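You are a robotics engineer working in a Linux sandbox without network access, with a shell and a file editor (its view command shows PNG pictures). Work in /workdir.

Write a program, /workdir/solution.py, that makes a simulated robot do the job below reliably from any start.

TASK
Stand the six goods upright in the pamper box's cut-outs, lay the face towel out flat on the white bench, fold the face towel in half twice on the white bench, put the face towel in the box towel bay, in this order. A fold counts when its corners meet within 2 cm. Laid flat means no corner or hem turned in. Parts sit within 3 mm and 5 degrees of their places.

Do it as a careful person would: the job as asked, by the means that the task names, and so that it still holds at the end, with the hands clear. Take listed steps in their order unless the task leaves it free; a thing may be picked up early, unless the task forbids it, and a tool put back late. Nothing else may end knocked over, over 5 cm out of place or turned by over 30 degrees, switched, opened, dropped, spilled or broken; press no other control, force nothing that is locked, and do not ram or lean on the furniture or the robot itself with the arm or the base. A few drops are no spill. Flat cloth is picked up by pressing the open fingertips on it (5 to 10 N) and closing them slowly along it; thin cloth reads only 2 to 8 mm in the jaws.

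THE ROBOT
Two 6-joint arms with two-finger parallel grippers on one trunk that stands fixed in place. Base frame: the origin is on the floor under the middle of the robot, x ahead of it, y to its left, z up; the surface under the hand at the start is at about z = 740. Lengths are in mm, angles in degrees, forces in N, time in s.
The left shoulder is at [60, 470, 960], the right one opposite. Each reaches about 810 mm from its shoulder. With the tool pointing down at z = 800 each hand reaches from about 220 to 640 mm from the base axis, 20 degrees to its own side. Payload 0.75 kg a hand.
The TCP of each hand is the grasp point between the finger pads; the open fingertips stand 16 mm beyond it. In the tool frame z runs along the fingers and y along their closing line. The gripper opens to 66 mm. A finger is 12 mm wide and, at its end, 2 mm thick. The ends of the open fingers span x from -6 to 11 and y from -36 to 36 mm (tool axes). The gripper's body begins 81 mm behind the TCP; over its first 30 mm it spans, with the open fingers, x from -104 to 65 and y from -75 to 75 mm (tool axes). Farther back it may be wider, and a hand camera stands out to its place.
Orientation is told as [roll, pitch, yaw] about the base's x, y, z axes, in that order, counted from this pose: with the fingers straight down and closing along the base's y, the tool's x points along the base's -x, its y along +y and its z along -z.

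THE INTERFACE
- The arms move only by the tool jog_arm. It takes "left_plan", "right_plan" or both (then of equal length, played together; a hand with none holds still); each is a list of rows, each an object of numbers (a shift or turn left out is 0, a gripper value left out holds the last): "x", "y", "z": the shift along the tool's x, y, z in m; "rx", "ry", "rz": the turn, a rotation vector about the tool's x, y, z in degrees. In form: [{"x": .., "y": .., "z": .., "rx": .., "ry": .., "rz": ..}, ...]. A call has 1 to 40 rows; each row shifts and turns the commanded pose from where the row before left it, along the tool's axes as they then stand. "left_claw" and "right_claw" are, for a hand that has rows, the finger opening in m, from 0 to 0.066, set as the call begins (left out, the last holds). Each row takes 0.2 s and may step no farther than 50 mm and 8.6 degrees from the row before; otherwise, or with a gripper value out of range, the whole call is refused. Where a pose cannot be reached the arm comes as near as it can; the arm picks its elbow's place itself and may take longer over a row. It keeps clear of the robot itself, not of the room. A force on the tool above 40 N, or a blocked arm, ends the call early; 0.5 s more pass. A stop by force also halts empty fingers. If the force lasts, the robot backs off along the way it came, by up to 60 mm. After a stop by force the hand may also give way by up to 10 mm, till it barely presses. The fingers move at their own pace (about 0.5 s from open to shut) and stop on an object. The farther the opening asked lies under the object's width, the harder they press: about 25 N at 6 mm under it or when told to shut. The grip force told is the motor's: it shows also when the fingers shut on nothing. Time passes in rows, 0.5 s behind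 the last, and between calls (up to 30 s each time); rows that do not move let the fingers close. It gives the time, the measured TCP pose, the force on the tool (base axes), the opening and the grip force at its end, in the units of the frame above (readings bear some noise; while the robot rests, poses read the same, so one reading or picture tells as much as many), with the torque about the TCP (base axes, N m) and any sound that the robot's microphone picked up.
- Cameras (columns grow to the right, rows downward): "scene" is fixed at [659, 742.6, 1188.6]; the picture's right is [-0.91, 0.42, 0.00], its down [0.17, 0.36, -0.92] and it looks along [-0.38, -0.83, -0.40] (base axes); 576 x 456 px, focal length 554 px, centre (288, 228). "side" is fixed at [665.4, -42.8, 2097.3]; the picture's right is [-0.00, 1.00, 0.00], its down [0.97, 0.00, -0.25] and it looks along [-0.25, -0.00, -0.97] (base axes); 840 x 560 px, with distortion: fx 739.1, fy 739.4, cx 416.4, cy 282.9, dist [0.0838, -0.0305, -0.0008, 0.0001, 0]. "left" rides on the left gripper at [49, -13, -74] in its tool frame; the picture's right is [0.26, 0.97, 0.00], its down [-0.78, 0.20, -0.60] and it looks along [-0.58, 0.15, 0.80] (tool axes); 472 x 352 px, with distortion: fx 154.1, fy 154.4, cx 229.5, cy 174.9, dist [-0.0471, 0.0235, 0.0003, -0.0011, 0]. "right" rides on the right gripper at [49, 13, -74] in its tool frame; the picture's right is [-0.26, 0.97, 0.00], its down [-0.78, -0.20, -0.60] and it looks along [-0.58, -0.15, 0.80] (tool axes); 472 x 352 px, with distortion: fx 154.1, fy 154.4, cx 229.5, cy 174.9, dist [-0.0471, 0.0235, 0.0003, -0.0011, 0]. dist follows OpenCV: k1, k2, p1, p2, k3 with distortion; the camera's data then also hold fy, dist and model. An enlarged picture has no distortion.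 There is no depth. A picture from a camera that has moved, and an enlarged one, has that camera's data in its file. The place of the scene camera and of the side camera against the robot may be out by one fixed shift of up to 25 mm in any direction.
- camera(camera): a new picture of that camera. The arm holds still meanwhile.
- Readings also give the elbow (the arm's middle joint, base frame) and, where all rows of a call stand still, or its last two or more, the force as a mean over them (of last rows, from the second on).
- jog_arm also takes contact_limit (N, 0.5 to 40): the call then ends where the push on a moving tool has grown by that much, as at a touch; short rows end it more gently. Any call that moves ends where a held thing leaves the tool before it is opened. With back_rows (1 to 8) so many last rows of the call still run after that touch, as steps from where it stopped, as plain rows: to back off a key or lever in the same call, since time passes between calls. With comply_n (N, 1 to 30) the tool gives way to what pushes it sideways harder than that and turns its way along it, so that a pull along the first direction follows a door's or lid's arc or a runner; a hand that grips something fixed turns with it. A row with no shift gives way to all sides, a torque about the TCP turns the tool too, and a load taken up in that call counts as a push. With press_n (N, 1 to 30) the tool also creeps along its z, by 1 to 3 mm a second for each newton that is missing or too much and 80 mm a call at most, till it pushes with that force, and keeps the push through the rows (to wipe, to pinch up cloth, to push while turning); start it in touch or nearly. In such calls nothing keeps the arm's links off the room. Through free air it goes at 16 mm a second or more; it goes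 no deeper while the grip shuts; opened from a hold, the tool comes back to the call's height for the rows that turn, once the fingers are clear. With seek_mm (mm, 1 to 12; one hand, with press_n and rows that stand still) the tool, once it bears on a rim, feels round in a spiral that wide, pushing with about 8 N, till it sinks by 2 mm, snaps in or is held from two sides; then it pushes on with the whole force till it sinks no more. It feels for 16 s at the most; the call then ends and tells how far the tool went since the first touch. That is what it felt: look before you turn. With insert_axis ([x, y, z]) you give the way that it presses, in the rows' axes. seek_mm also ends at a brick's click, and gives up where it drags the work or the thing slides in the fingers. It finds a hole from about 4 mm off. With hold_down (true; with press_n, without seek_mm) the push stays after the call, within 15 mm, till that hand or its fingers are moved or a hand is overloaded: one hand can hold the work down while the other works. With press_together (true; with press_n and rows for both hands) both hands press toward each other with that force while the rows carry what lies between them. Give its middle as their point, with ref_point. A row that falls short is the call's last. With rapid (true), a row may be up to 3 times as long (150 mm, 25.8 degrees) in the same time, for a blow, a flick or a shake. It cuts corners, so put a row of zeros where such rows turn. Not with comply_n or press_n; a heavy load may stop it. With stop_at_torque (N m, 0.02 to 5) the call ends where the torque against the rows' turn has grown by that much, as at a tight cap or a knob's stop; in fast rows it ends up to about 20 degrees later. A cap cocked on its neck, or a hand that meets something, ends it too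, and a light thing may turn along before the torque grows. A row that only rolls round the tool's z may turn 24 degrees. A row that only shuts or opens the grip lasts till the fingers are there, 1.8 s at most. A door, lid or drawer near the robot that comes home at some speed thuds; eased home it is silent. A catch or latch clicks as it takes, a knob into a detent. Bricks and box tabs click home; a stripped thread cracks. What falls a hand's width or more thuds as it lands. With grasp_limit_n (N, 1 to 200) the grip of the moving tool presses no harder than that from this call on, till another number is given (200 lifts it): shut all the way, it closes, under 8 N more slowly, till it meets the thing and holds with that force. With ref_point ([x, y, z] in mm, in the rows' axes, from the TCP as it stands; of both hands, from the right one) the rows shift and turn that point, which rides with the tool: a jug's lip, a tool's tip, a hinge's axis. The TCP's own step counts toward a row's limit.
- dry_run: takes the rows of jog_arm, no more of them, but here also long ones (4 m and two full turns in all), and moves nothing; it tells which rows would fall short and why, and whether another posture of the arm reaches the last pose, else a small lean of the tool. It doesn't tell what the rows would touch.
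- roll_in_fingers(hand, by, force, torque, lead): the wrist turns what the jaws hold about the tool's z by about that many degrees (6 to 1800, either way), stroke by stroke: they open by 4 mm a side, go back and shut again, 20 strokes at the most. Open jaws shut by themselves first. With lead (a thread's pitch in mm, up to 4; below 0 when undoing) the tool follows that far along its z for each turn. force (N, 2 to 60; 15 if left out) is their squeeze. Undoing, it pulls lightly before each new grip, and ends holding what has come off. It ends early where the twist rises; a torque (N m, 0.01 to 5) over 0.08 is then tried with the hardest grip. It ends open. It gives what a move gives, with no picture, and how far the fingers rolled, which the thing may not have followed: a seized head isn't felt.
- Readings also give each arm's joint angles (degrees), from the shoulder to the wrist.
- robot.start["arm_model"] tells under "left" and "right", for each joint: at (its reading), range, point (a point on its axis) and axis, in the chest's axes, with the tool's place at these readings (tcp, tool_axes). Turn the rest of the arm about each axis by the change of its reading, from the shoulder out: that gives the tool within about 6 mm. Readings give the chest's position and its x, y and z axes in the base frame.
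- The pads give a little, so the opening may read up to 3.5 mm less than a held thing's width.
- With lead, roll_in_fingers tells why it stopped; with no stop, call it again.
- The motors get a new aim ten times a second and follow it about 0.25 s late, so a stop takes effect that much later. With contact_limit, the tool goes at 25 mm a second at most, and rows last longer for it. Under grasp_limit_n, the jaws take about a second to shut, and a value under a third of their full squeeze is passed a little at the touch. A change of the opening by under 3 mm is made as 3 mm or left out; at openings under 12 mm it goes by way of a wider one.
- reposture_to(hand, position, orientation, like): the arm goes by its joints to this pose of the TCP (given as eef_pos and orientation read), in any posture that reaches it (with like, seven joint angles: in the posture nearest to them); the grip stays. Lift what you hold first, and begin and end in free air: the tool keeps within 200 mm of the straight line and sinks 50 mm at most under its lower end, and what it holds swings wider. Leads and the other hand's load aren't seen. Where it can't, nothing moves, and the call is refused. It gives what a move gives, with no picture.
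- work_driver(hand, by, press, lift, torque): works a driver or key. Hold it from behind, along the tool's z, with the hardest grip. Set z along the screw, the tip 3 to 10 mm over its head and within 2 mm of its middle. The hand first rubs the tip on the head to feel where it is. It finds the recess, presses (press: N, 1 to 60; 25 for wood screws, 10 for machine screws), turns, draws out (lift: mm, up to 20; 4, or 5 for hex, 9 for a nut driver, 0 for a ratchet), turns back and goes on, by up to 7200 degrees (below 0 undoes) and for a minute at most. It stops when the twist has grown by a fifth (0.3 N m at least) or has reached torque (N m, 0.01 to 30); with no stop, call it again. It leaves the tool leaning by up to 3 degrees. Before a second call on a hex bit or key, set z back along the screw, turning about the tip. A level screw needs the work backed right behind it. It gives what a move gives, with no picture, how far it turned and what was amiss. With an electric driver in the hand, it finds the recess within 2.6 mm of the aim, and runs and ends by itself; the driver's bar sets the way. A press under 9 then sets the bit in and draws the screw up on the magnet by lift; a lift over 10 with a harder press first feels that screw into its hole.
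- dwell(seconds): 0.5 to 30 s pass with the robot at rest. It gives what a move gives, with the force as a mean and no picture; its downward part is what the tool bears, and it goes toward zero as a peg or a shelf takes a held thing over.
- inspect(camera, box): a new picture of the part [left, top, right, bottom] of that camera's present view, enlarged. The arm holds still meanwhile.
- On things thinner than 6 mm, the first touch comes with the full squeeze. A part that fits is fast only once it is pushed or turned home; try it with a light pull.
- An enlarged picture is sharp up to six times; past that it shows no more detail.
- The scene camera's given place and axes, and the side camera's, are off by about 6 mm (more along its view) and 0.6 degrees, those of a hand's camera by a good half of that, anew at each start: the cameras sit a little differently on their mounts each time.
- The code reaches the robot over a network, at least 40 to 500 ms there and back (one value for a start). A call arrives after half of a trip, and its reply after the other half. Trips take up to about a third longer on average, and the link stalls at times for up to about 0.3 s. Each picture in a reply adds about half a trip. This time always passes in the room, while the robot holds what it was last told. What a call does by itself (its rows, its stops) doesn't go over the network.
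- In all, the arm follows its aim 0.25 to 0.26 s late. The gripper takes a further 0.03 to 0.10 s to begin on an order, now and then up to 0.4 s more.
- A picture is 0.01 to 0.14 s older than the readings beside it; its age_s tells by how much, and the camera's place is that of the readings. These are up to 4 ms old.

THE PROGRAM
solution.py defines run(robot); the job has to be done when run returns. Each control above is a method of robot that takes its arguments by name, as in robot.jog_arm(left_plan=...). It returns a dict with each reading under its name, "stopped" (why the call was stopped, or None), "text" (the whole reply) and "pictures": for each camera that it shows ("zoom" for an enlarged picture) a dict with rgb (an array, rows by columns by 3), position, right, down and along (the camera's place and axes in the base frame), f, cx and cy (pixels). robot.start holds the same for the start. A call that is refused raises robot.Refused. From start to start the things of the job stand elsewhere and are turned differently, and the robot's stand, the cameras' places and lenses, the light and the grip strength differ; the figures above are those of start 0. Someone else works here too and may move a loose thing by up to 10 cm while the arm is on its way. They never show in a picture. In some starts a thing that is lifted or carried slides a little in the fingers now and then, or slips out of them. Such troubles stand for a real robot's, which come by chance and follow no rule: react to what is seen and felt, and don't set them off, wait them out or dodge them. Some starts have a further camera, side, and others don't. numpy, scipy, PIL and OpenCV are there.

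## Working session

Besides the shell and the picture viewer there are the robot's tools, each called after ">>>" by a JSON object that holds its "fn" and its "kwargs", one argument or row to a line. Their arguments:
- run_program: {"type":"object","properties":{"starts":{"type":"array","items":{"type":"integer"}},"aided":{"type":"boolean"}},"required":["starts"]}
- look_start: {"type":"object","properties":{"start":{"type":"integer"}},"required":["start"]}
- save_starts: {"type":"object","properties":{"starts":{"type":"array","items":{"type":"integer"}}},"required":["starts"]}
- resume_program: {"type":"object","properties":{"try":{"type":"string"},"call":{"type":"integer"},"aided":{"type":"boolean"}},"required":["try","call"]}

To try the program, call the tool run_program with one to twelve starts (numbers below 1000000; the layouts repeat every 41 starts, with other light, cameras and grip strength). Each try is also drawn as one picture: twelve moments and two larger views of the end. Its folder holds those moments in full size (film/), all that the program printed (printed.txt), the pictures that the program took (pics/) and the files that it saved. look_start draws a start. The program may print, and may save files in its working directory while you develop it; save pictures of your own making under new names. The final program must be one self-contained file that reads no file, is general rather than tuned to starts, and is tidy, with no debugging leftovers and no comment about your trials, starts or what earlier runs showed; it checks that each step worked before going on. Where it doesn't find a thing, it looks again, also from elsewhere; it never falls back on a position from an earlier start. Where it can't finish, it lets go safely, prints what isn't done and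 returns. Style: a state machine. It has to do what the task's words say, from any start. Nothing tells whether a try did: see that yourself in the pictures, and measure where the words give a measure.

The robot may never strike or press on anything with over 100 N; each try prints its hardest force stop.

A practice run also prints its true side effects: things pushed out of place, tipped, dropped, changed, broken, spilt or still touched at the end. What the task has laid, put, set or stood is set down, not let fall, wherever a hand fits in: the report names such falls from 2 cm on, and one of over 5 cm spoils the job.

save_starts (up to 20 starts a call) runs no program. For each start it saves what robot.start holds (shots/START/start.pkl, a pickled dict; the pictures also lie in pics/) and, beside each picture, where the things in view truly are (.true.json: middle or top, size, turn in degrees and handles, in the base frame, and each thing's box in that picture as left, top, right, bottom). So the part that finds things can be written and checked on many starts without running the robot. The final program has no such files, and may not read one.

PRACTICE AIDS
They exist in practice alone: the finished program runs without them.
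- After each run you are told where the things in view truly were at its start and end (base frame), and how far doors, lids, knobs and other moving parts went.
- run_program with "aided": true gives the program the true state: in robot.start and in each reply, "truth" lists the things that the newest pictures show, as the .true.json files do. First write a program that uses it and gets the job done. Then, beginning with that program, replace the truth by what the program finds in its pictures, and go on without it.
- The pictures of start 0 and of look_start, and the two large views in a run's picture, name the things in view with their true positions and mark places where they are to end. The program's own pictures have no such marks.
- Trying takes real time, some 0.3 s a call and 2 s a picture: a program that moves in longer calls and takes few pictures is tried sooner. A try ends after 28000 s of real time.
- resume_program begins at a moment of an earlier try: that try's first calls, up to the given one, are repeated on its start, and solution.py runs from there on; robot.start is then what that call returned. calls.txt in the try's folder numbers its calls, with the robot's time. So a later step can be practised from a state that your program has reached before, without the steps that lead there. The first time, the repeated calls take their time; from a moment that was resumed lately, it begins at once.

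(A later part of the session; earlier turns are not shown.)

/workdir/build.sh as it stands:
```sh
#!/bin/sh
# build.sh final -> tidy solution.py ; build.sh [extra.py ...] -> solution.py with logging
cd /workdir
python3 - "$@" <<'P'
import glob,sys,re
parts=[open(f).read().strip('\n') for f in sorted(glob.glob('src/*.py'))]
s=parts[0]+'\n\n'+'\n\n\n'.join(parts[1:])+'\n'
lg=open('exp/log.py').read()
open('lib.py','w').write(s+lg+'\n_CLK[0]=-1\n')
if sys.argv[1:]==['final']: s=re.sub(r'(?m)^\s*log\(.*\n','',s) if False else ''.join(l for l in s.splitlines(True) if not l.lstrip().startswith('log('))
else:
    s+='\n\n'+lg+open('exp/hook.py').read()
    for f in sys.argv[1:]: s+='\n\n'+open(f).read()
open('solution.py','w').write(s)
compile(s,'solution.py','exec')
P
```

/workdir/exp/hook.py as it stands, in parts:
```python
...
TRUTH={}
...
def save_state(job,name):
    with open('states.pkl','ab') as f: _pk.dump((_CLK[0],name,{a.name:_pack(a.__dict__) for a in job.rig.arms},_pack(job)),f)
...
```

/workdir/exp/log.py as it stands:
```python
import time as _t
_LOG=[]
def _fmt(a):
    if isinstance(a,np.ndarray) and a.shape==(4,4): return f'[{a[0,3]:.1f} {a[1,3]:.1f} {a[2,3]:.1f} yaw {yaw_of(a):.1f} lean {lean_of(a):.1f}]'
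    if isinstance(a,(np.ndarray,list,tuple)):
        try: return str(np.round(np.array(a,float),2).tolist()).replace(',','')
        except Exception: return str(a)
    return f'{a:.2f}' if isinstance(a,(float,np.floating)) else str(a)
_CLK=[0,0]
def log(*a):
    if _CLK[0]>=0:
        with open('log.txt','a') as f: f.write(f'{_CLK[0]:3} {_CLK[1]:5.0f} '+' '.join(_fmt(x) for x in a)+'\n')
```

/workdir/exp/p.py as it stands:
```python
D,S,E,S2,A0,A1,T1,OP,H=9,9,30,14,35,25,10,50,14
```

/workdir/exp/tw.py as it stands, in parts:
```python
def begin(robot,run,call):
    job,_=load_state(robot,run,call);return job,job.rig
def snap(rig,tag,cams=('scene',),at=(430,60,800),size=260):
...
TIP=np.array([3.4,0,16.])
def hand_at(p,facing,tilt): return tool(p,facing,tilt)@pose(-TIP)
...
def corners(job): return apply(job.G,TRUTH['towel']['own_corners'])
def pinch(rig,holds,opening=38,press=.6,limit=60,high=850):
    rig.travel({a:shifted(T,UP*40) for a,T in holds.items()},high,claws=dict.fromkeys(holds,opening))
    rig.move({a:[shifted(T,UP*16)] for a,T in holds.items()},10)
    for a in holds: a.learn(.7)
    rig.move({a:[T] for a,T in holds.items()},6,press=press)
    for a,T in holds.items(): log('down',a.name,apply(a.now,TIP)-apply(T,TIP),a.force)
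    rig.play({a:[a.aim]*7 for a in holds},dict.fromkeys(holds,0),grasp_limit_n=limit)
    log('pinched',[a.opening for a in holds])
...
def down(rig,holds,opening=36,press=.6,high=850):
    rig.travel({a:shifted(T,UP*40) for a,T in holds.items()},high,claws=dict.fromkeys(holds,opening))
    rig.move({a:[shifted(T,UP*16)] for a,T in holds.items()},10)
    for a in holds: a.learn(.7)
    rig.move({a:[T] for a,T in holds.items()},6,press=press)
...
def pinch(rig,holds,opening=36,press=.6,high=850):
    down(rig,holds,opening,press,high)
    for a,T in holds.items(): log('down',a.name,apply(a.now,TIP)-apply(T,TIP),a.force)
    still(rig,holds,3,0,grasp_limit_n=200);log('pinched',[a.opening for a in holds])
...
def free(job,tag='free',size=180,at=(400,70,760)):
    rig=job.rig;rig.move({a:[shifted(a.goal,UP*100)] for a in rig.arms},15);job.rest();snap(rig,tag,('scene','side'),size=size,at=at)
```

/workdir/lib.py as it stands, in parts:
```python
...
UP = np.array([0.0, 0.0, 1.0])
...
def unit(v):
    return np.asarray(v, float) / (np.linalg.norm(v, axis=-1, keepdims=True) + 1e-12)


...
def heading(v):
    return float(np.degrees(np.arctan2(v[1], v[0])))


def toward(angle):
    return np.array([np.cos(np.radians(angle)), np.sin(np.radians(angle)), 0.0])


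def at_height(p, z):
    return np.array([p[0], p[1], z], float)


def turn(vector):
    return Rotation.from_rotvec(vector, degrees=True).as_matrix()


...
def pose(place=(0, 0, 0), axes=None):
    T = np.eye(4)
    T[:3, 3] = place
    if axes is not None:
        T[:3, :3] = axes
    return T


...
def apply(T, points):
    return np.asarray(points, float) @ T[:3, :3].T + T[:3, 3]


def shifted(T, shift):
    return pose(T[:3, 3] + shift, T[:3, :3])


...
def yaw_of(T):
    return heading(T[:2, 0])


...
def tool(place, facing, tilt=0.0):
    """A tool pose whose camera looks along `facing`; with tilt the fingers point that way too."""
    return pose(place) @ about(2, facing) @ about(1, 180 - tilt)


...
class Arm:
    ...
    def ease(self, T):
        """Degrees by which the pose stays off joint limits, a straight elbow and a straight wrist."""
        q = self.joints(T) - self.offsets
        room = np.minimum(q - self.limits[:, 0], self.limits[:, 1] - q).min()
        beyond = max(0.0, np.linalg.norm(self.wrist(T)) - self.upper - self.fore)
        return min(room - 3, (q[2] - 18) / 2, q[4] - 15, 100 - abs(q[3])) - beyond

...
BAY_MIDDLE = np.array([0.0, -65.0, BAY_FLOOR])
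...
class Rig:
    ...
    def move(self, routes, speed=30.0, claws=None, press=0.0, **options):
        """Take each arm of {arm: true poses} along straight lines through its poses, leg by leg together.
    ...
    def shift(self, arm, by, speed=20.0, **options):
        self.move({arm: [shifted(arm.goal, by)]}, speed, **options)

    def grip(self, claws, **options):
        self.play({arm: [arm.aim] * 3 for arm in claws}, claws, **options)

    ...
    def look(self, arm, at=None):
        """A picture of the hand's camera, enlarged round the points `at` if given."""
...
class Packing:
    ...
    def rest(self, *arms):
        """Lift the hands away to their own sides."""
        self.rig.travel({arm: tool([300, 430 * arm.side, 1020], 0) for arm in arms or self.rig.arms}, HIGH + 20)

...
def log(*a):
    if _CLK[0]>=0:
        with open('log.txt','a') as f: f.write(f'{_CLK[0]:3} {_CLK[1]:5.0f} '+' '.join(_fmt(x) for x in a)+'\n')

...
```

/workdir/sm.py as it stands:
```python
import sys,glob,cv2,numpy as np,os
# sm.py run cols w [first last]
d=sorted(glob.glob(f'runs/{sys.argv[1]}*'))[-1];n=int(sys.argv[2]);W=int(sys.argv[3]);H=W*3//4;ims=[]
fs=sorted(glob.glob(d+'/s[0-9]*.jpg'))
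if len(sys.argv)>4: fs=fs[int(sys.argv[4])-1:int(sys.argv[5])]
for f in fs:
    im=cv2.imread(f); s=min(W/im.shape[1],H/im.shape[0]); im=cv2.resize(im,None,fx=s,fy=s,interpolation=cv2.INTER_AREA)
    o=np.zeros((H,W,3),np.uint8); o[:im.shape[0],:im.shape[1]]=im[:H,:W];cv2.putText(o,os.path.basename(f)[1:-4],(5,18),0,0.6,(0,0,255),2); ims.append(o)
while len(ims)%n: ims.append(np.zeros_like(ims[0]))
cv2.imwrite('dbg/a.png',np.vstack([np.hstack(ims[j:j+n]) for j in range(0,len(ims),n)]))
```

View /workdir/dbg/a.png

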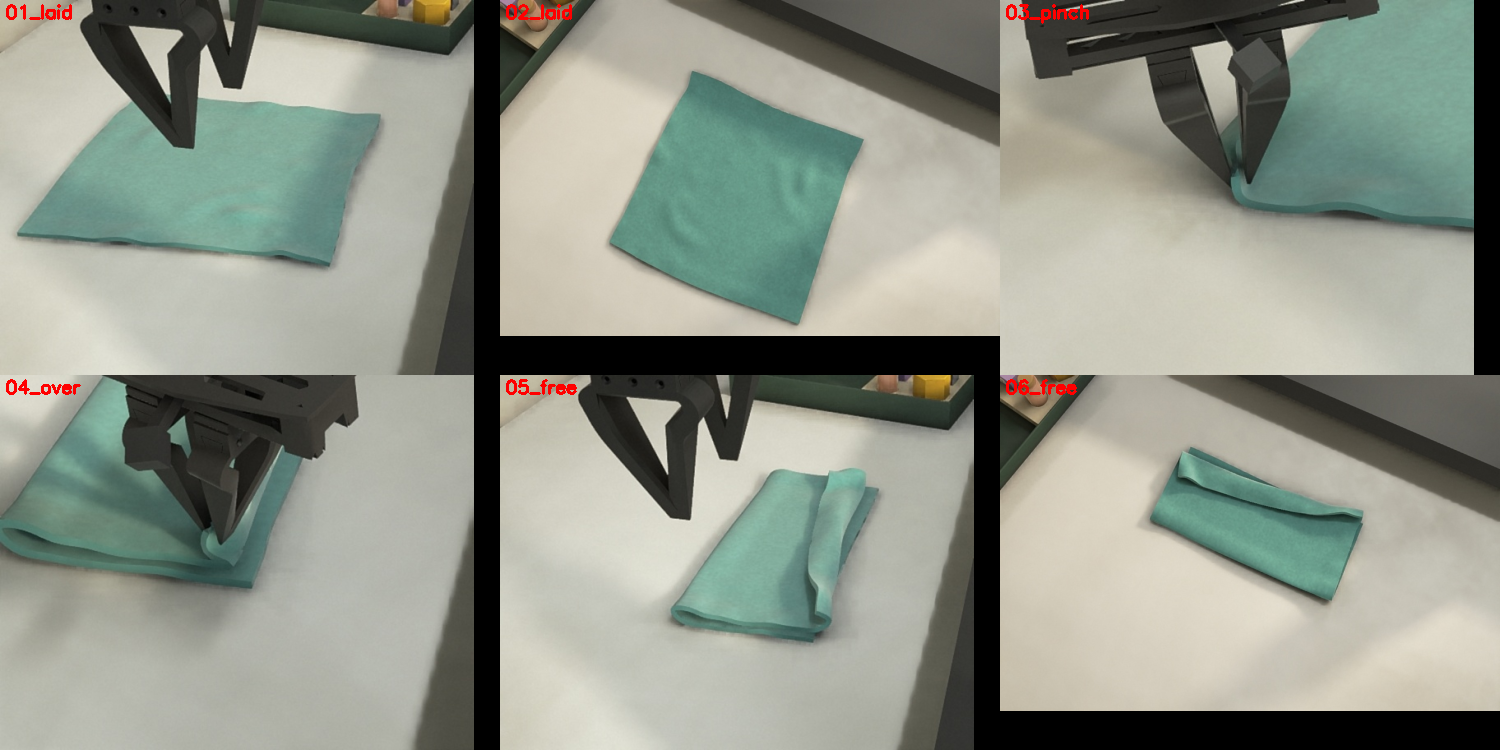

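```bash
cd /workdir
cat >> exp/tw.py <<'P'
def leaned(p,facing,tilt,way,lean): return pose(p,turn(lean*toward(way-90)))@hand_at([0,0,0],facing,tilt)
P
cat > exp/t3.py <<'P'
def run(robot):
    job,rig=begin(robot,'034_start10',238);L,R=rig.arms
    rig.look(L);c=corners(job);log(c)
    T=hand_at([430,128,748],-70,0)
    down(rig,{L:T},66,.4);log(apply(L.now,TIP),L.force)
    rig.move({L:[shifted(T,[-60,170,0])]},15,press=.4);log(apply(L.now,TIP),L.force)
    free(job,'drag',at=(400,180,760));save_state(job,'drag')
    rig.look(L);c=corners(job);log(c)
    u=unit(at_height(c[0]-c[1],0));v=np.cross(UP,u);f=heading(u)-90
    a=at_height(c[1]+75*v+10*u,745);b=at_height(c[0]+75*v-30*u,772)
    pinch(rig,{L:leaned(a,f,0,heading(u),10)},56,.4);snap(rig,'pinch',size=100,at=a)
    def at(s): return leaned(a+(b-a)*(1-np.cos(np.pi*s))/2+UP*80*np.sin(np.pi*s),f,0,heading(u),10-60*s)
    rig.move({L:[at(s) for s in np.arange(1,6)/10]},20);snap(rig,'half',size=100,at=L.goal[:3,3])
    rig.move({L:[at(s) for s in np.arange(6,11)/10]},20);snap(rig,'over',size=100,at=b)
    log(L.ease(L.goal),apply(L.now,TIP)-b)
    rig.grip({L:30});rig.move({L:[L.goal@pose([0,0,-50])]},12);free(job,at=(400,250,760),size=130)
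    save_state(job,'fold2')
P
./build.sh exp/tw.py exp/t3.py
```

```text
(no output)
```

>>> {"fn": "resume_program", "kwargs": {
  "try": "034_start10",
  "call": 238,
  "aided": true
}}

```text
start 10: the program ran to its end; ended at 417 s after 27 calls; force stops 0; side effects: none; picture: runs/036_start10/film.png
truly, at the start (base frame, mm): pamper box middle [480.0, 20.0, 760.0], turned 82.0 degrees; lip balm middle [229.0, -290.0, 773.0], turned -151.0 degrees; guest soap middle [294.0, -252.0, 764.0], turned 32.0 degrees; salts tube middle [583.0, -337.0, 784.0], turned -112.0 degrees; butter tin middle [478.0, -181.0, 761.0], turned -3.0 degrees; bath oil bottle middle [584.0, -167.0, 781.0], turned 57.0 degrees; beeswax candle middle [403.0, -284.0, 764.0], turned -17.0 degrees; face towel middle [334.0, 350.0, 763.0], its own corners [[415.0, 362.0, 768.0], [341.0, 301.0, 743.0], [400.0, 303.0, 743.0], [265.0, 464.0, 743.0]], 24% lying open; white bench top [490.0, 110.0, 740.0], turned -90.0 degrees; box towel bay top [545.0, 11.0, 744.0], turned 82.0 degrees
truly, at the end (base frame, mm): pamper box middle [399.0, -409.0, 760.0], turned 80.0 degrees; lip balm middle [324.0, -462.0, 787.0], turned -146.0 degrees; guest soap middle [334.0, -400.0, 778.0], turned 80.0 degrees; salts tube middle [345.0, -334.0, 798.0], turned -53.0 degrees; butter tin middle [264.0, -447.0, 775.0], turned -5.0 degrees; bath oil bottle middle [273.0, -387.0, 795.0], turned 79.0 degrees; beeswax candle middle [284.0, -327.0, 778.0], turned 19.0 degrees; face towel middle [418.0, 246.0, 753.0], its own corners [[471.0, 310.0, 743.0], [473.0, 328.0, 758.0], [483.0, 334.0, 743.0], [481.0, 312.0, 748.0]], 29% lying open; white bench top [490.0, 110.0, 740.0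], turned -90.0 degrees; box towel bay top [463.0, -420.0, 744.0], turned 80.0 degrees
```

```bash
cd /workdir && cat runs/036_start10/log.txt; python3 sm.py 036 4 400
```

```text
239   375 [[526.51 169.0 743.0] [552.88 -126.88 743.0] [569.84 -118.8 756.0] [529.53 165.01 763.0]]
242   383 [427.82 129.7 746.08] [-6.8 6.6 6.4]
243   386 [372.18 295.3 747.22] [6.9 -4.9 -3.2]
249   392 TRUE drag [[473.0 331.0 743.0] [505.0 34.0 743.0] [521.0 43.0 755.0] [475.0 327.0 763.0]] 0.52 763.00
250   392 [[471.75 333.75 743.0] [505.12 36.9 743.0] [521.08 45.97 755.0] [473.77 329.76 763.0]]
253   400 down left [-1.97 -0.56 -0.06] [7.9 -10.0 7.6]
254   402 pinched [9.2]
255   402 TRUE pinch [[471.0 312.0 743.0] [499.0 16.0 745.0] [519.0 24.0 757.0] [473.0 309.0 763.0]] 0.50 765.00
257   405 TRUE half [[470.0 310.0 743.0] [488.0 178.0 854.0] [502.0 198.0 848.0] [473.0 307.0 763.0]] 0.31 864.00
259   408 TRUE over [[471.0 310.0 743.0] [466.0 327.0 767.0] [481.0 338.0 751.0] [480.0 312.0 749.0]] 0.26 803.00
259   408 22.23 [6.26 -0.76 -0.69]
265   416 TRUE free [[471.0 310.0 743.0] [473.0 328.0 758.0] [483.0 334.0 743.0] [481.0 312.0 748.0]] 0.29 772.00
```

View /workdir/dbg/a.png

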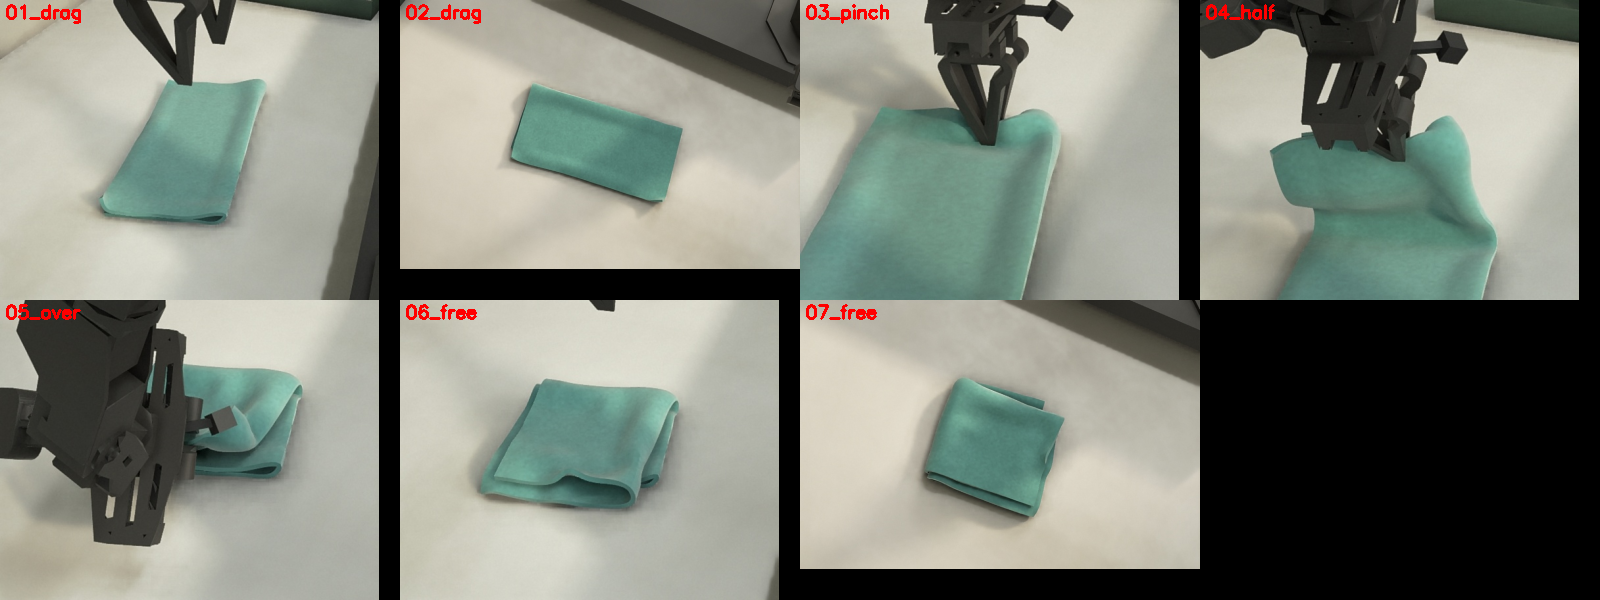

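```bash
cd /workdir
cat > exp/t4.py <<'P'
def run(robot):
    job,rig=begin(robot,'036_start10',265);L,R=rig.arms
    T=hand_at([405,225,760],-90,0)
    down(rig,{L:T},66,.4);log(apply(L.now,TIP),L.force)
    rig.move({L:[shifted(T,[-10,-90,0])]},15,press=.4);log(apply(L.now,TIP),L.force)
    free(job,'drag',at=(400,150,760),size=130);save_state(job,'drag')
    rig.look(L);c=corners(job);log(c)
    u=toward(97);v=np.cross(UP,u)
    a=at_height(c[0]+72*v-(143-18)*u,757)
    pinch(rig,{R:leaned(a,7,0,97,30)},60,.3);snap(rig,'pinch',size=100,at=a)
    rig.move({R:[leaned(a+[0,60,110],7,0,97,20),leaned(a+[0,60,190],7,0,97,0)]},15);snap(rig,'lift',size=100,at=a+[0,60,120])
    save_state(job,'hang')
    m=apply(job.box,BAY_MIDDLE);w=job.box[:3,0];f=heading(w)-90;log(m,w)
    rig.move({R:[leaned(m+55*w+UP*200,f,0,f+90,0)]},25);snap(rig,'above',('scene','side'),size=130,at=m+[0,0,80])
    rig.move({R:[leaned(m+55*w+UP*135,f,0,f+90,0),leaned(m+10*w+UP*100,f,0,f+90,10)]},12);snap(rig,'touch',size=130,at=m+[0,0,50])
    rig.move({R:[leaned(m-35*w+UP*55,f,0,f+90,15),leaned(m-52*w+UP*22,f,0,f+90,10)]},12);snap(rig,'down',size=130,at=m+[0,0,50])
    rig.grip({R:45});free(job,at=m,size=130)
    save_state(job,'stowed')
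P
./build.sh exp/tw.py exp/t4.py
```

```text
(no output)
```

>>> {"fn": "resume_program", "kwargs": {
  "try": "036_start10",
  "call": 265,
  "aided": true
}}

```text
start 10: the program ran to its end; ended at 470 s after 30 calls; force stops 0; side effects: none; picture: runs/037_start10/film.png
truly, at the start (base frame, mm): pamper box middle [480.0, 20.0, 760.0], turned 82.0 degrees; lip balm middle [229.0, -290.0, 773.0], turned -151.0 degrees; guest soap middle [294.0, -252.0, 764.0], turned 32.0 degrees; salts tube middle [583.0, -337.0, 784.0], turned -112.0 degrees; butter tin middle [478.0, -181.0, 761.0], turned -3.0 degrees; bath oil bottle middle [584.0, -167.0, 781.0], turned 57.0 degrees; beeswax candle middle [403.0, -284.0, 764.0], turned -17.0 degrees; face towel middle [334.0, 350.0, 763.0], its own corners [[415.0, 362.0, 768.0], [341.0, 301.0, 743.0], [400.0, 303.0, 743.0], [265.0, 464.0, 743.0]], 24% lying open; white bench top [490.0, 110.0, 740.0], turned -90.0 degrees; box towel bay top [545.0, 11.0, 744.0], turned 82.0 degrees
truly, at the end (base frame, mm): pamper box middle [399.0, -409.0, 760.0], turned 80.0 degrees; lip balm middle [324.0, -462.0, 787.0], turned -146.0 degrees; guest soap middle [334.0, -400.0, 778.0], turned 80.0 degrees; salts tube middle [345.0, -334.0, 798.0], turned -53.0 degrees; butter tin middle [264.0, -447.0, 775.0], turned -5.0 degrees; bath oil bottle middle [273.0, -387.0, 795.0], turned 79.0 degrees; beeswax candle middle [284.0, -327.0, 778.0], turned 19.0 degrees; face towel middle [469.0, -425.0, 758.0], its own corners [[539.0, -412.0, 747.0], [547.0, -342.0, 756.0], [538.0, -371.0, 748.0], [541.0, -403.0, 752.0]], 28% lying open; white bench top [490.0, 110.0, 740.0], turned -90.0 degrees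; box towel bay top [463.0, -420.0, 744.0], turned 80.0 degrees
```

```bash
cd /workdir && cat runs/037_start10/log.txt; python3 sm.py 037 4 400
```

```text
268   424 [403.29 225.75 757.1] [-0.9 1.5 4.0]
269   426 [397.2 136.25 757.28] [-5.5 7.1 3.6]
275   433 TRUE drag [[464.0 222.0 743.0] [465.0 240.0 758.0] [475.0 247.0 743.0] [473.0 224.0 748.0]] 0.28 772.00
276   433 [[463.25 224.71 743.0] [464.17 242.71 758.0] [474.14 249.76 743.0] [472.24 226.75 748.0]]
279   442 down right [-0.53 1.89 0.2] [-13.1 -15.7 3.6]
280   448 pinched [6.8]
281   448 TRUE pinch [[464.0 222.0 743.0] [464.0 240.0 758.0] [475.0 247.0 743.0] [473.0 224.0 748.0]] 0.28 774.00
283   452 TRUE lift [[400.0 2.0 820.0] [405.0 40.0 826.0] [401.0 27.0 792.0] [399.0 21.0 822.0]] 0.10 974.00
283   452 [465.24 -417.58 744.0] [0.17 0.99 0.0]
286   457 TRUE above [[537.0 -393.0 803.0] [548.0 -344.0 810.0] [539.0 -366.0 773.0] [532.0 -375.0 802.0]] 0.10 957.00
288   460 TRUE touch [[539.0 -412.0 747.0] [545.0 -339.0 753.0] [538.0 -371.0 749.0] [538.0 -402.0 762.0]] 0.19 858.00
290   463 TRUE down [[539.0 -413.0 747.0] [547.0 -343.0 756.0] [538.0 -372.0 748.0] [541.0 -403.0 752.0]] 0.28 781.00
295   469 TRUE free [[539.0 -412.0 747.0] [547.0 -342.0 756.0] [538.0 -371.0 748.0] [541.0 -403.0 752.0]] 0.28 784.00
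```

View /workdir/dbg/a.png

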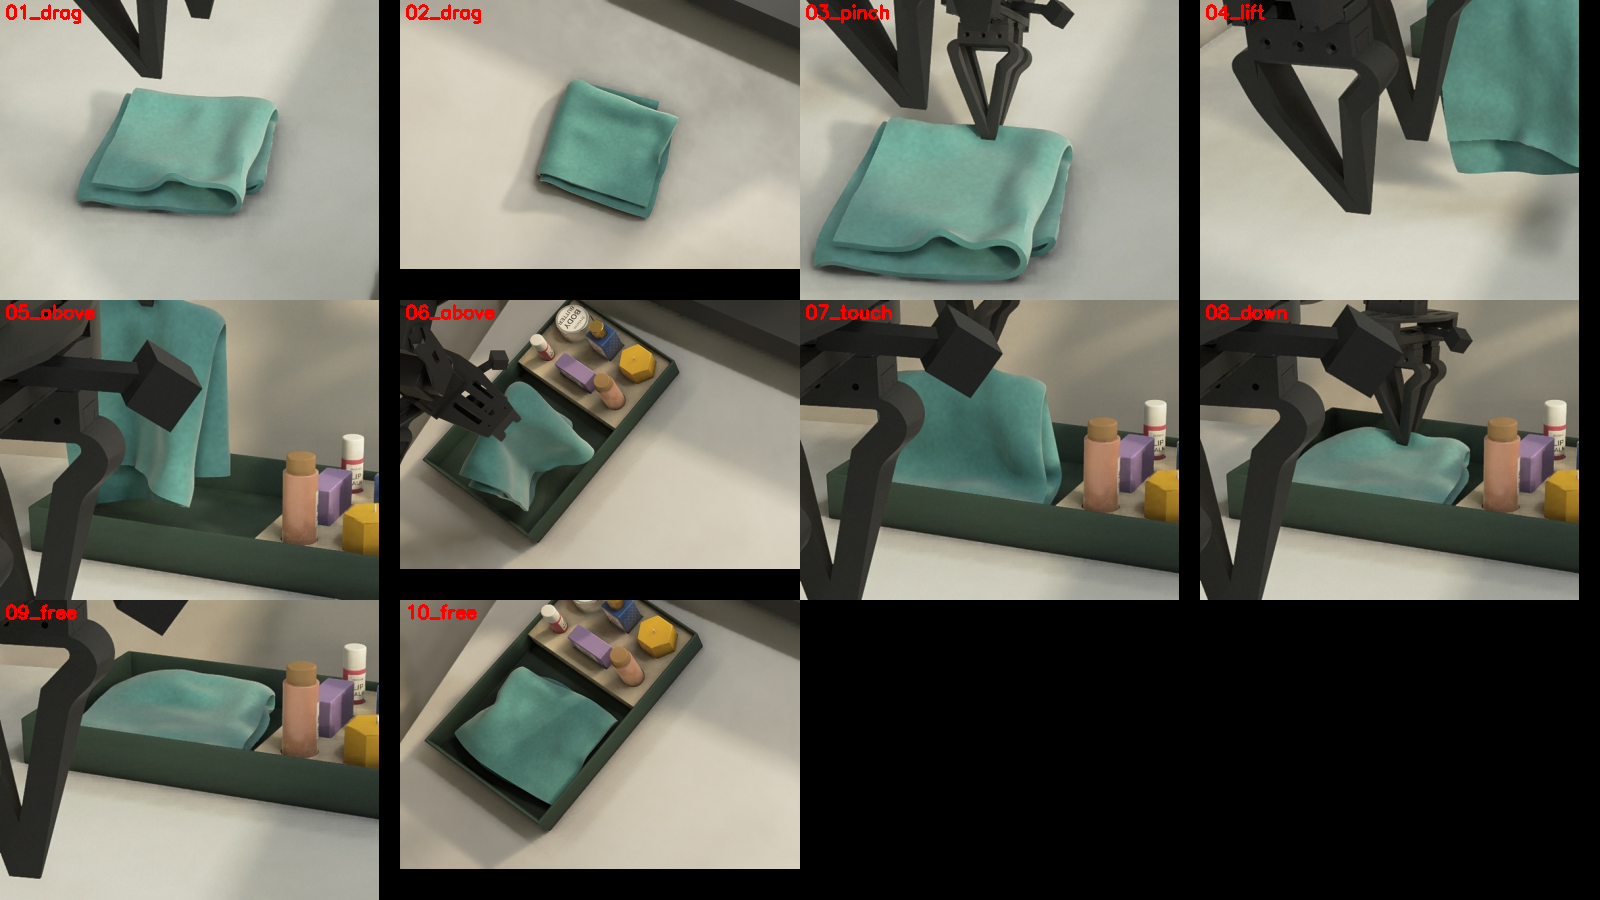

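```bash
cd /workdir
cat >> exp/tw.py <<'P'
def spread(tag):
    c=np.array(TRUTH['towel']['own_corners']);log('SPREAD',tag,max(np.linalg.norm((a-b)[:2]) for a in c for b in c),c-c[0]*[1,1,0])
P
cat > exp/t3.py <<'P'
def run(robot):
    job,rig=begin(robot,'036_start10',249);L,R=rig.arms
    rig.look(L);c=corners(job);log(c)
    u=unit(at_height(c[0]-c[1],0));v=np.cross(UP,u);f=heading(u)-90
    a=at_height(c[1]+70*v+10*u,745)
    pinch(rig,{L:leaned(a,f,0,heading(u),10)},56,.4);rig.look(L);c=corners(job)
    b=at_height(c[0]+70*v-35*u,772)
    def at(s): return leaned(a+(b-a)*(1-np.cos(np.pi*s))/2+UP*80*np.sin(np.pi*s),f,0,heading(u),10-60*s)
    rig.move({L:[at(s) for s in np.arange(1,11)/10]},20)
    log(L.ease(L.goal),apply(L.now,TIP)-b)
    rig.grip({L:30});rig.move({L:[L.goal@pose([0,0,-50])]},12);free(job,at=(400,250,760),size=130);spread('fold2')
    save_state(job,'fold2')
    m=at_height(corners(job)[0]+72*v-72*u,758)
    down(rig,{L:hand_at(m,f+20,0)},66,.4);log(apply(L.now,TIP),L.force)
    e=np.array([390,30,758.])
    rig.move({L:[hand_at(m+(e-m)*s,f+20+(-105)*s,0) for s in np.arange(1,5)/4]},15,press=.4);log(apply(L.now,TIP),L.force)
    rig.shift(L,UP*25,10);rig.move({L:[hand_at(e+UP*25,f+20,0)]});rig.move({L:[hand_at(e,f+20,0)]},6,press=.4)
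    rig.move({L:[hand_at(e,f-25,0)]},6,press=.4)
    free(job,'drag',at=e,size=130);spread('drag');save_state(job,'drag')
P
./build.sh exp/tw.py exp/t3.py
```

```text
(no output)
```

>>> {"fn": "resume_program", "kwargs": {
  "try": "036_start10",
  "call": 249,
  "aided": true
}}

```text
start 10: the program ran to its end; ended at 445 s after 27 calls; force stops 0; side effects: none; picture: runs/038_start10/film.png
truly, at the start (base frame, mm): pamper box middle [480.0, 20.0, 760.0], turned 82.0 degrees; lip balm middle [229.0, -290.0, 773.0], turned -151.0 degrees; guest soap middle [294.0, -252.0, 764.0], turned 32.0 degrees; salts tube middle [583.0, -337.0, 784.0], turned -112.0 degrees; butter tin middle [478.0, -181.0, 761.0], turned -3.0 degrees; bath oil bottle middle [584.0, -167.0, 781.0], turned 57.0 degrees; beeswax candle middle [403.0, -284.0, 764.0], turned -17.0 degrees; face towel middle [334.0, 350.0, 763.0], its own corners [[415.0, 362.0, 768.0], [341.0, 301.0, 743.0], [400.0, 303.0, 743.0], [265.0, 464.0, 743.0]], 24% lying open; white bench top [490.0, 110.0, 740.0], turned -90.0 degrees; box towel bay top [545.0, 11.0, 744.0], turned 82.0 degrees
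truly, at the end (base frame, mm): pamper box middle [399.0, -409.0, 760.0], turned 80.0 degrees; lip balm middle [324.0, -462.0, 787.0], turned -146.0 degrees; guest soap middle [334.0, -400.0, 778.0], turned 80.0 degrees; salts tube middle [345.0, -334.0, 798.0], turned -53.0 degrees; butter tin middle [264.0, -447.0, 775.0], turned -5.0 degrees; bath oil bottle middle [273.0, -387.0, 795.0], turned 79.0 degrees; beeswax candle middle [284.0, -327.0, 778.0], turned 19.0 degrees; face towel middle [377.0, 15.0, 753.0], its own corners [[377.0, -75.0, 743.0], [365.0, -77.0, 761.0], [365.0, -91.0, 747.0], [371.0, -81.0, 748.0]], 28% lying open; white bench top [490.0, 110.0, 740.0], turned -90.0 degrees; box towel bay top [463.0, -420.0, 744.0], turned 80.0 degrees
```

```bash
cd /workdir && cat runs/038_start10/log.txt; python3 sm.py 038 4 400
```

```text
250   393 [[471.75 333.75 743.0] [505.12 36.9 743.0] [521.08 45.97 755.0] [473.77 329.76 763.0]]
253   400 down left [-5.3 2.4 0.26] [2.8 -3.4 8.5]
254   402 pinched [9.3]
256   407 19.78 [4.17 -0.65 0.69]
264   415 TRUE free [[470.0 310.0 743.0] [479.0 306.0 763.0] [489.0 318.0 751.0] [477.0 311.0 752.0]] 0.27 778.00
264   415 SPREAD fold2 20.62 [[0.0 0.0 743.0] [9.0 -4.0 763.0] [19.0 8.0 751.0] [7.0 1.0 752.0]]
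267   422 [401.75 235.9 754.92] [-3.8 3.3 6.6]
268   428 [390.9 31.03 756.56] [-7.3 11.2 4.0]
276   444 TRUE drag [[377.0 -75.0 743.0] [365.0 -77.0 761.0] [365.0 -91.0 747.0] [371.0 -81.0 748.0]] 0.28 776.00
276   444 SPREAD drag 20.00 [[0.0 0.0 743.0] [-12.0 -2.0 761.0] [-12.0 -16.0 747.0] [-6.0 -6.0 748.0]]
```

View /workdir/dbg/a.png

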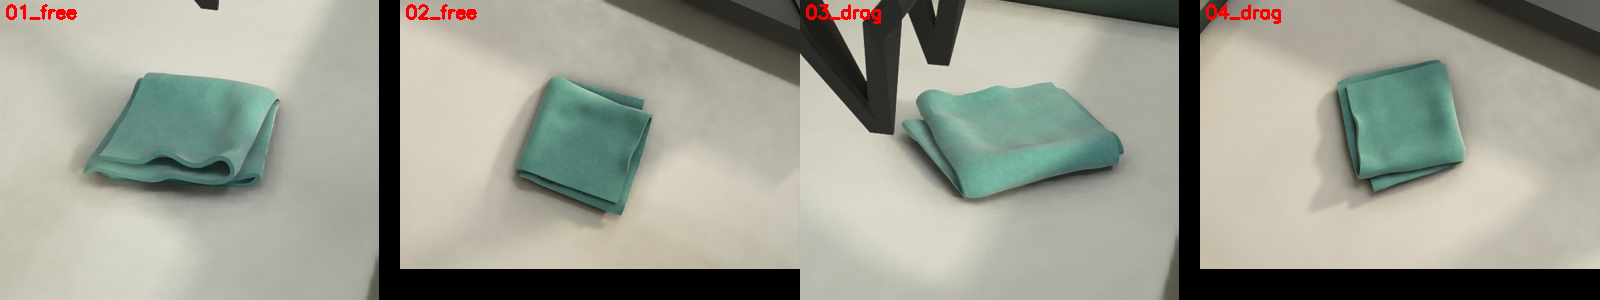

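```bash
cd /workdir && cat > exp/t4.py <<'P'
def run(robot):
    job,rig=begin(robot,'038_start10',276);L,R=rig.arms
    rig.look(L);c=corners(job);log(c)
    u=toward(-54);v=np.cross(UP,u);g=126
    a=at_height(c[0]+AL*v-IN*u,750)
    pinch(rig,{R:leaned(a,g-90,0,g,16)},66,.6);snap(rig,'pinch',size=100,at=a);spread('pinch')
    rig.move({R:[leaned(a-50*u+UP*100,g-90,0,g,16),leaned(a-60*u+UP*190,g-90,0,g,0)]},15);snap(rig,'lift',size=100,at=a+[0,60,120]);spread('hang')
    save_state(job,'hang')
    m=apply(job.box,BAY_MIDDLE);w=job.box[:3,0];f=heading(w)-90;m=m+(75-AL)*toward(f)*-1
    rig.move({L:[tool([300,430,1150],0)],R:[leaned(m+45*w+UP*200,f,0,f+90,0)]},25);snap(rig,'above',('scene',),size=130,at=m+[0,0,80])
    rig.move({R:[leaned(m+45*w+UP*125,f,0,f+90,0),leaned(m+0*w+UP*95,f,0,f+90,10)]},12);snap(rig,'touch',size=130,at=m+[0,0,50])
    rig.move({R:[leaned(m-35*w+UP*50,f,0,f+90,15),leaned(m-50*w+UP*18,f,0,f+90,10)]},12);snap(rig,'down',size=130,at=m+[0,0,50])
    rig.grip({R:56});rig.shift(R,UP*100);job.rest(R);snap(rig,'free',('scene','side'),size=130,at=m);spread('stowed')
    save_state(job,'stowed')
P
echo "AL,IN=70,16" > exp/p.py; ./build.sh exp/tw.py exp/t4.py exp/p.py
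```

```text
(no output)
```

>>> {"fn": "resume_program", "kwargs": {
  "try": "038_start10",
  "call": 276,
  "aided": true
}}

```text
start 10: the program ran to its end; ended at 475 s after 21 calls; force stops 0; side effects: none; picture: runs/039_start10/film.png
truly, at the start (base frame, mm): pamper box middle [480.0, 20.0, 760.0], turned 82.0 degrees; lip balm middle [229.0, -290.0, 773.0], turned -151.0 degrees; guest soap middle [294.0, -252.0, 764.0], turned 32.0 degrees; salts tube middle [583.0, -337.0, 784.0], turned -112.0 degrees; butter tin middle [478.0, -181.0, 761.0], turned -3.0 degrees; bath oil bottle middle [584.0, -167.0, 781.0], turned 57.0 degrees; beeswax candle middle [403.0, -284.0, 764.0], turned -17.0 degrees; face towel middle [334.0, 350.0, 763.0], its own corners [[415.0, 362.0, 768.0], [341.0, 301.0, 743.0], [400.0, 303.0, 743.0], [265.0, 464.0, 743.0]], 24% lying open; white bench top [490.0, 110.0, 740.0], turned -90.0 degrees; box towel bay top [545.0, 11.0, 744.0], turned 82.0 degrees
truly, at the end (base frame, mm): pamper box middle [399.0, -409.0, 760.0], turned 80.0 degrees; lip balm middle [324.0, -462.0, 787.0], turned -146.0 degrees; guest soap middle [334.0, -400.0, 778.0], turned 80.0 degrees; salts tube middle [345.0, -334.0, 798.0], turned -53.0 degrees; butter tin middle [264.0, -447.0, 775.0], turned -5.0 degrees; bath oil bottle middle [273.0, -386.0, 795.0], turned 79.0 degrees; beeswax candle middle [284.0, -327.0, 778.0], turned 19.0 degrees; face towel middle [453.0, -439.0, 759.0], its own corners [[401.0, -504.0, 762.0], [372.0, -477.0, 759.0], [367.0, -492.0, 747.0], [390.0, -502.0, 774.0]], 26% lying open; white bench top [490.0, 110.0, 740.0], turned -90.0 degrees; box towel bay top [463.0, -420.0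, 744.0], turned 80.0 degrees
```

```bash
cd /workdir && grep -v TRUE runs/039_start10/log.txt; python3 sm.py 039 4 400
```

```text
277   445 [[377.63 -72.69 743.0] [365.64 -74.75 761.0] [365.7 -88.75 747.0] [371.66 -78.72 748.0]]
280   452 down right [-3.95 -1.58 -0.3] [-17.8 -19.3 16.0]
281   454 pinched [10.7]
283   454 SPREAD pinch 24.19 [[0.0 0.0 745.0] [-18.0 1.0 784.0] [-12.0 -21.0 753.0] [-6.0 -9.0 756.0]]
285   458 SPREAD hang 63.70 [[0.0 0.0 953.0] [-54.0 27.0 970.0] [-11.0 -20.0 966.0] [-8.0 -7.0 965.0]]
297   475 SPREAD stowed 39.62 [[0.0 0.0 762.0] [-29.0 27.0 759.0] [-34.0 12.0 747.0] [-11.0 2.0 774.0]]
```

View /workdir/dbg/a.png

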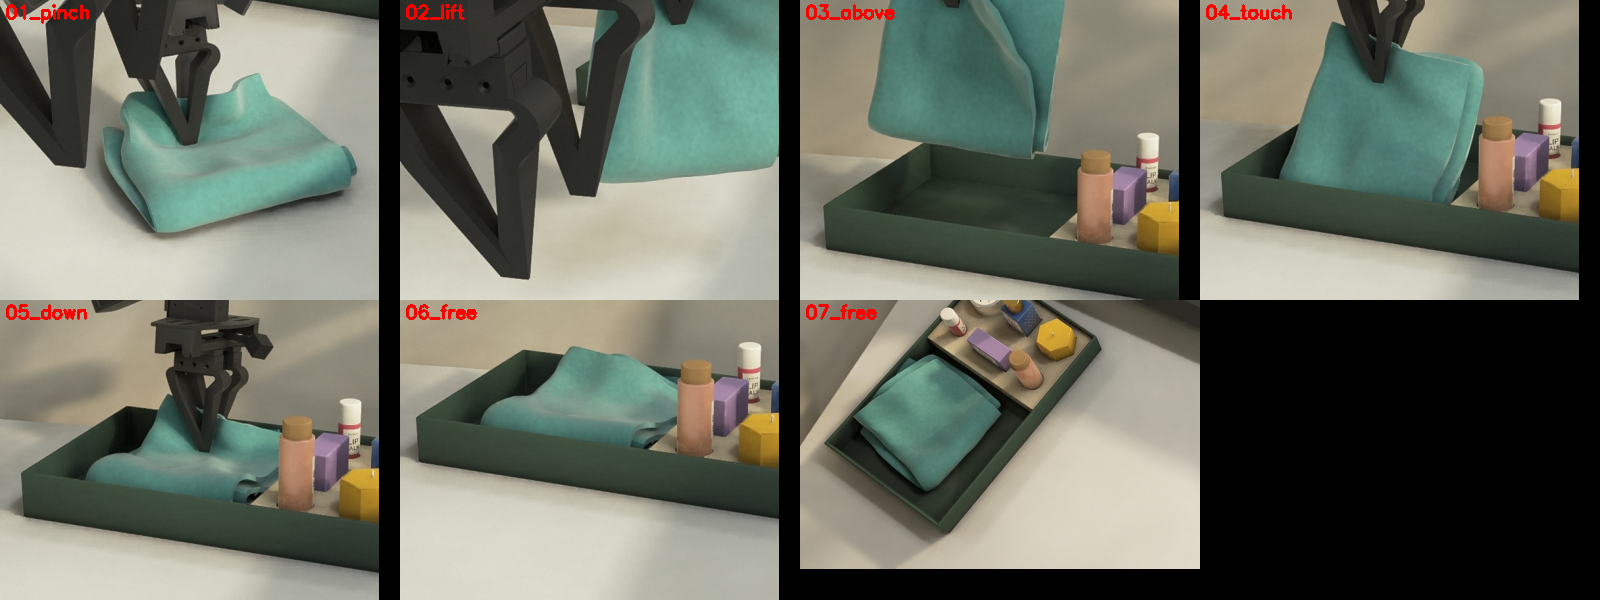

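```bash
cd /workdir && cat > exp/t4.py <<'P'
def run(robot):
    job,rig=begin(robot,'038_start10',276);L,R=rig.arms
    rig.look(L);c=corners(job);log(c)
    g=81;d=toward(g)
    a=at_height(c.mean(0)+IN*d,749)
    pinch(rig,{R:leaned(a,g-90,0,g,14)},66,.6);snap(rig,'pinch',size=100,at=a);spread('pinch')
    rig.move({L:[tool([300,430,1150],0)]*2,R:[leaned(a+50*d+UP*100,g-90,0,g,14),leaned(a+70*d+UP*230,g-90,0,g,0)]},15);snap(rig,'lift',size=120,at=a+[0,60,120]);spread('hang')
    save_state(job,'hang')
    m=apply(job.box,BAY_MIDDLE);g=yaw_of(job.box)+W;w=toward(g);f=g-90
    rig.move({R:[leaned(m+60*w+UP*235,f,0,g,0)]},25);snap(rig,'above',('scene',),size=130,at=m+[0,0,80])
    rig.move({R:[leaned(m+55*w+UP*170,f,0,g,0),leaned(m+10*w+UP*135,f,0,g,10)]},12);snap(rig,'touch',size=130,at=m+[0,0,50])
    rig.move({R:[leaned(m-35*w+UP*75,f,0,g,15),leaned(m-62*w+UP*20,f,0,g,12)]},12);snap(rig,'down',size=130,at=m+[0,0,50])
    rig.grip({R:56});rig.shift(R,UP*100);job.rest(R);snap(rig,'free',('scene','side'),size=130,at=m);spread('stowed')
    save_state(job,'stowed')
P
echo "W,IN=45,20" > exp/p.py; ./build.sh exp/tw.py exp/t4.py exp/p.py
```

```text
(no output)
```

>>> {"fn": "resume_program", "kwargs": {
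  "try": "038_start10",
  "call": 276,
  "aided": true
}}

```text
start 10: the program ran to its end; ended at 476 s after 21 calls; force stops 0; side effects: none; picture: runs/040_start10/film.png
truly, at the start (base frame, mm): pamper box middle [480.0, 20.0, 760.0], turned 82.0 degrees; lip balm middle [229.0, -290.0, 773.0], turned -151.0 degrees; guest soap middle [294.0, -252.0, 764.0], turned 32.0 degrees; salts tube middle [583.0, -337.0, 784.0], turned -112.0 degrees; butter tin middle [478.0, -181.0, 761.0], turned -3.0 degrees; bath oil bottle middle [584.0, -167.0, 781.0], turned 57.0 degrees; beeswax candle middle [403.0, -284.0, 764.0], turned -17.0 degrees; face towel middle [334.0, 350.0, 763.0], its own corners [[415.0, 362.0, 768.0], [341.0, 301.0, 743.0], [400.0, 303.0, 743.0], [265.0, 464.0, 743.0]], 24% lying open; white bench top [490.0, 110.0, 740.0], turned -90.0 degrees; box towel bay top [545.0, 11.0, 744.0], turned 82.0 degrees
truly, at the end (base frame, mm): pamper box middle [399.0, -409.0, 760.0], turned 80.0 degrees; lip balm middle [324.0, -462.0, 787.0], turned -146.0 degrees; guest soap middle [334.0, -400.0, 778.0], turned 80.0 degrees; salts tube middle [345.0, -334.0, 798.0], turned -53.0 degrees; butter tin middle [264.0, -447.0, 775.0], turned -5.0 degrees; bath oil bottle middle [273.0, -386.0, 795.0], turned 79.0 degrees; beeswax candle middle [284.0, -327.0, 778.0], turned 19.0 degrees; face towel middle [458.0, -430.0, 759.0], its own corners [[524.0, -470.0, 747.0], [519.0, -494.0, 760.0], [530.0, -495.0, 748.0], [529.0, -478.0, 747.0]], 25% lying open; white bench top [490.0, 110.0, 740.0], turned -90.0 degrees; box towel bay top [463.0, -420.0, 744.0], turned 80.0 degrees
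```

```bash
cd /workdir && grep -v TRUE runs/040_start10/log.txt; python3 sm.py 040 4 400
```

```text
277   445 [[377.63 -72.69 743.0] [365.64 -74.75 761.0] [365.7 -88.75 747.0] [371.66 -78.72 748.0]]
280   452 down right [-2.64 -0.09 -0.93] [-6.6 -8.7 15.1]
281   454 pinched [9.8]
283   454 SPREAD pinch 10.20 [[0.0 0.0 750.0] [-10.0 -2.0 790.0] [-9.0 1.0 750.0] [-4.0 0.0 754.0]]
285   459 SPREAD hang 10.63 [[0.0 0.0 985.0] [-8.0 7.0 1025.0] [-8.0 1.0 986.0] [-4.0 2.0 990.0]]
297   475 SPREAD stowed 25.71 [[0.0 0.0 747.0] [-5.0 -24.0 760.0] [6.0 -25.0 748.0] [5.0 -8.0 747.0]]
```

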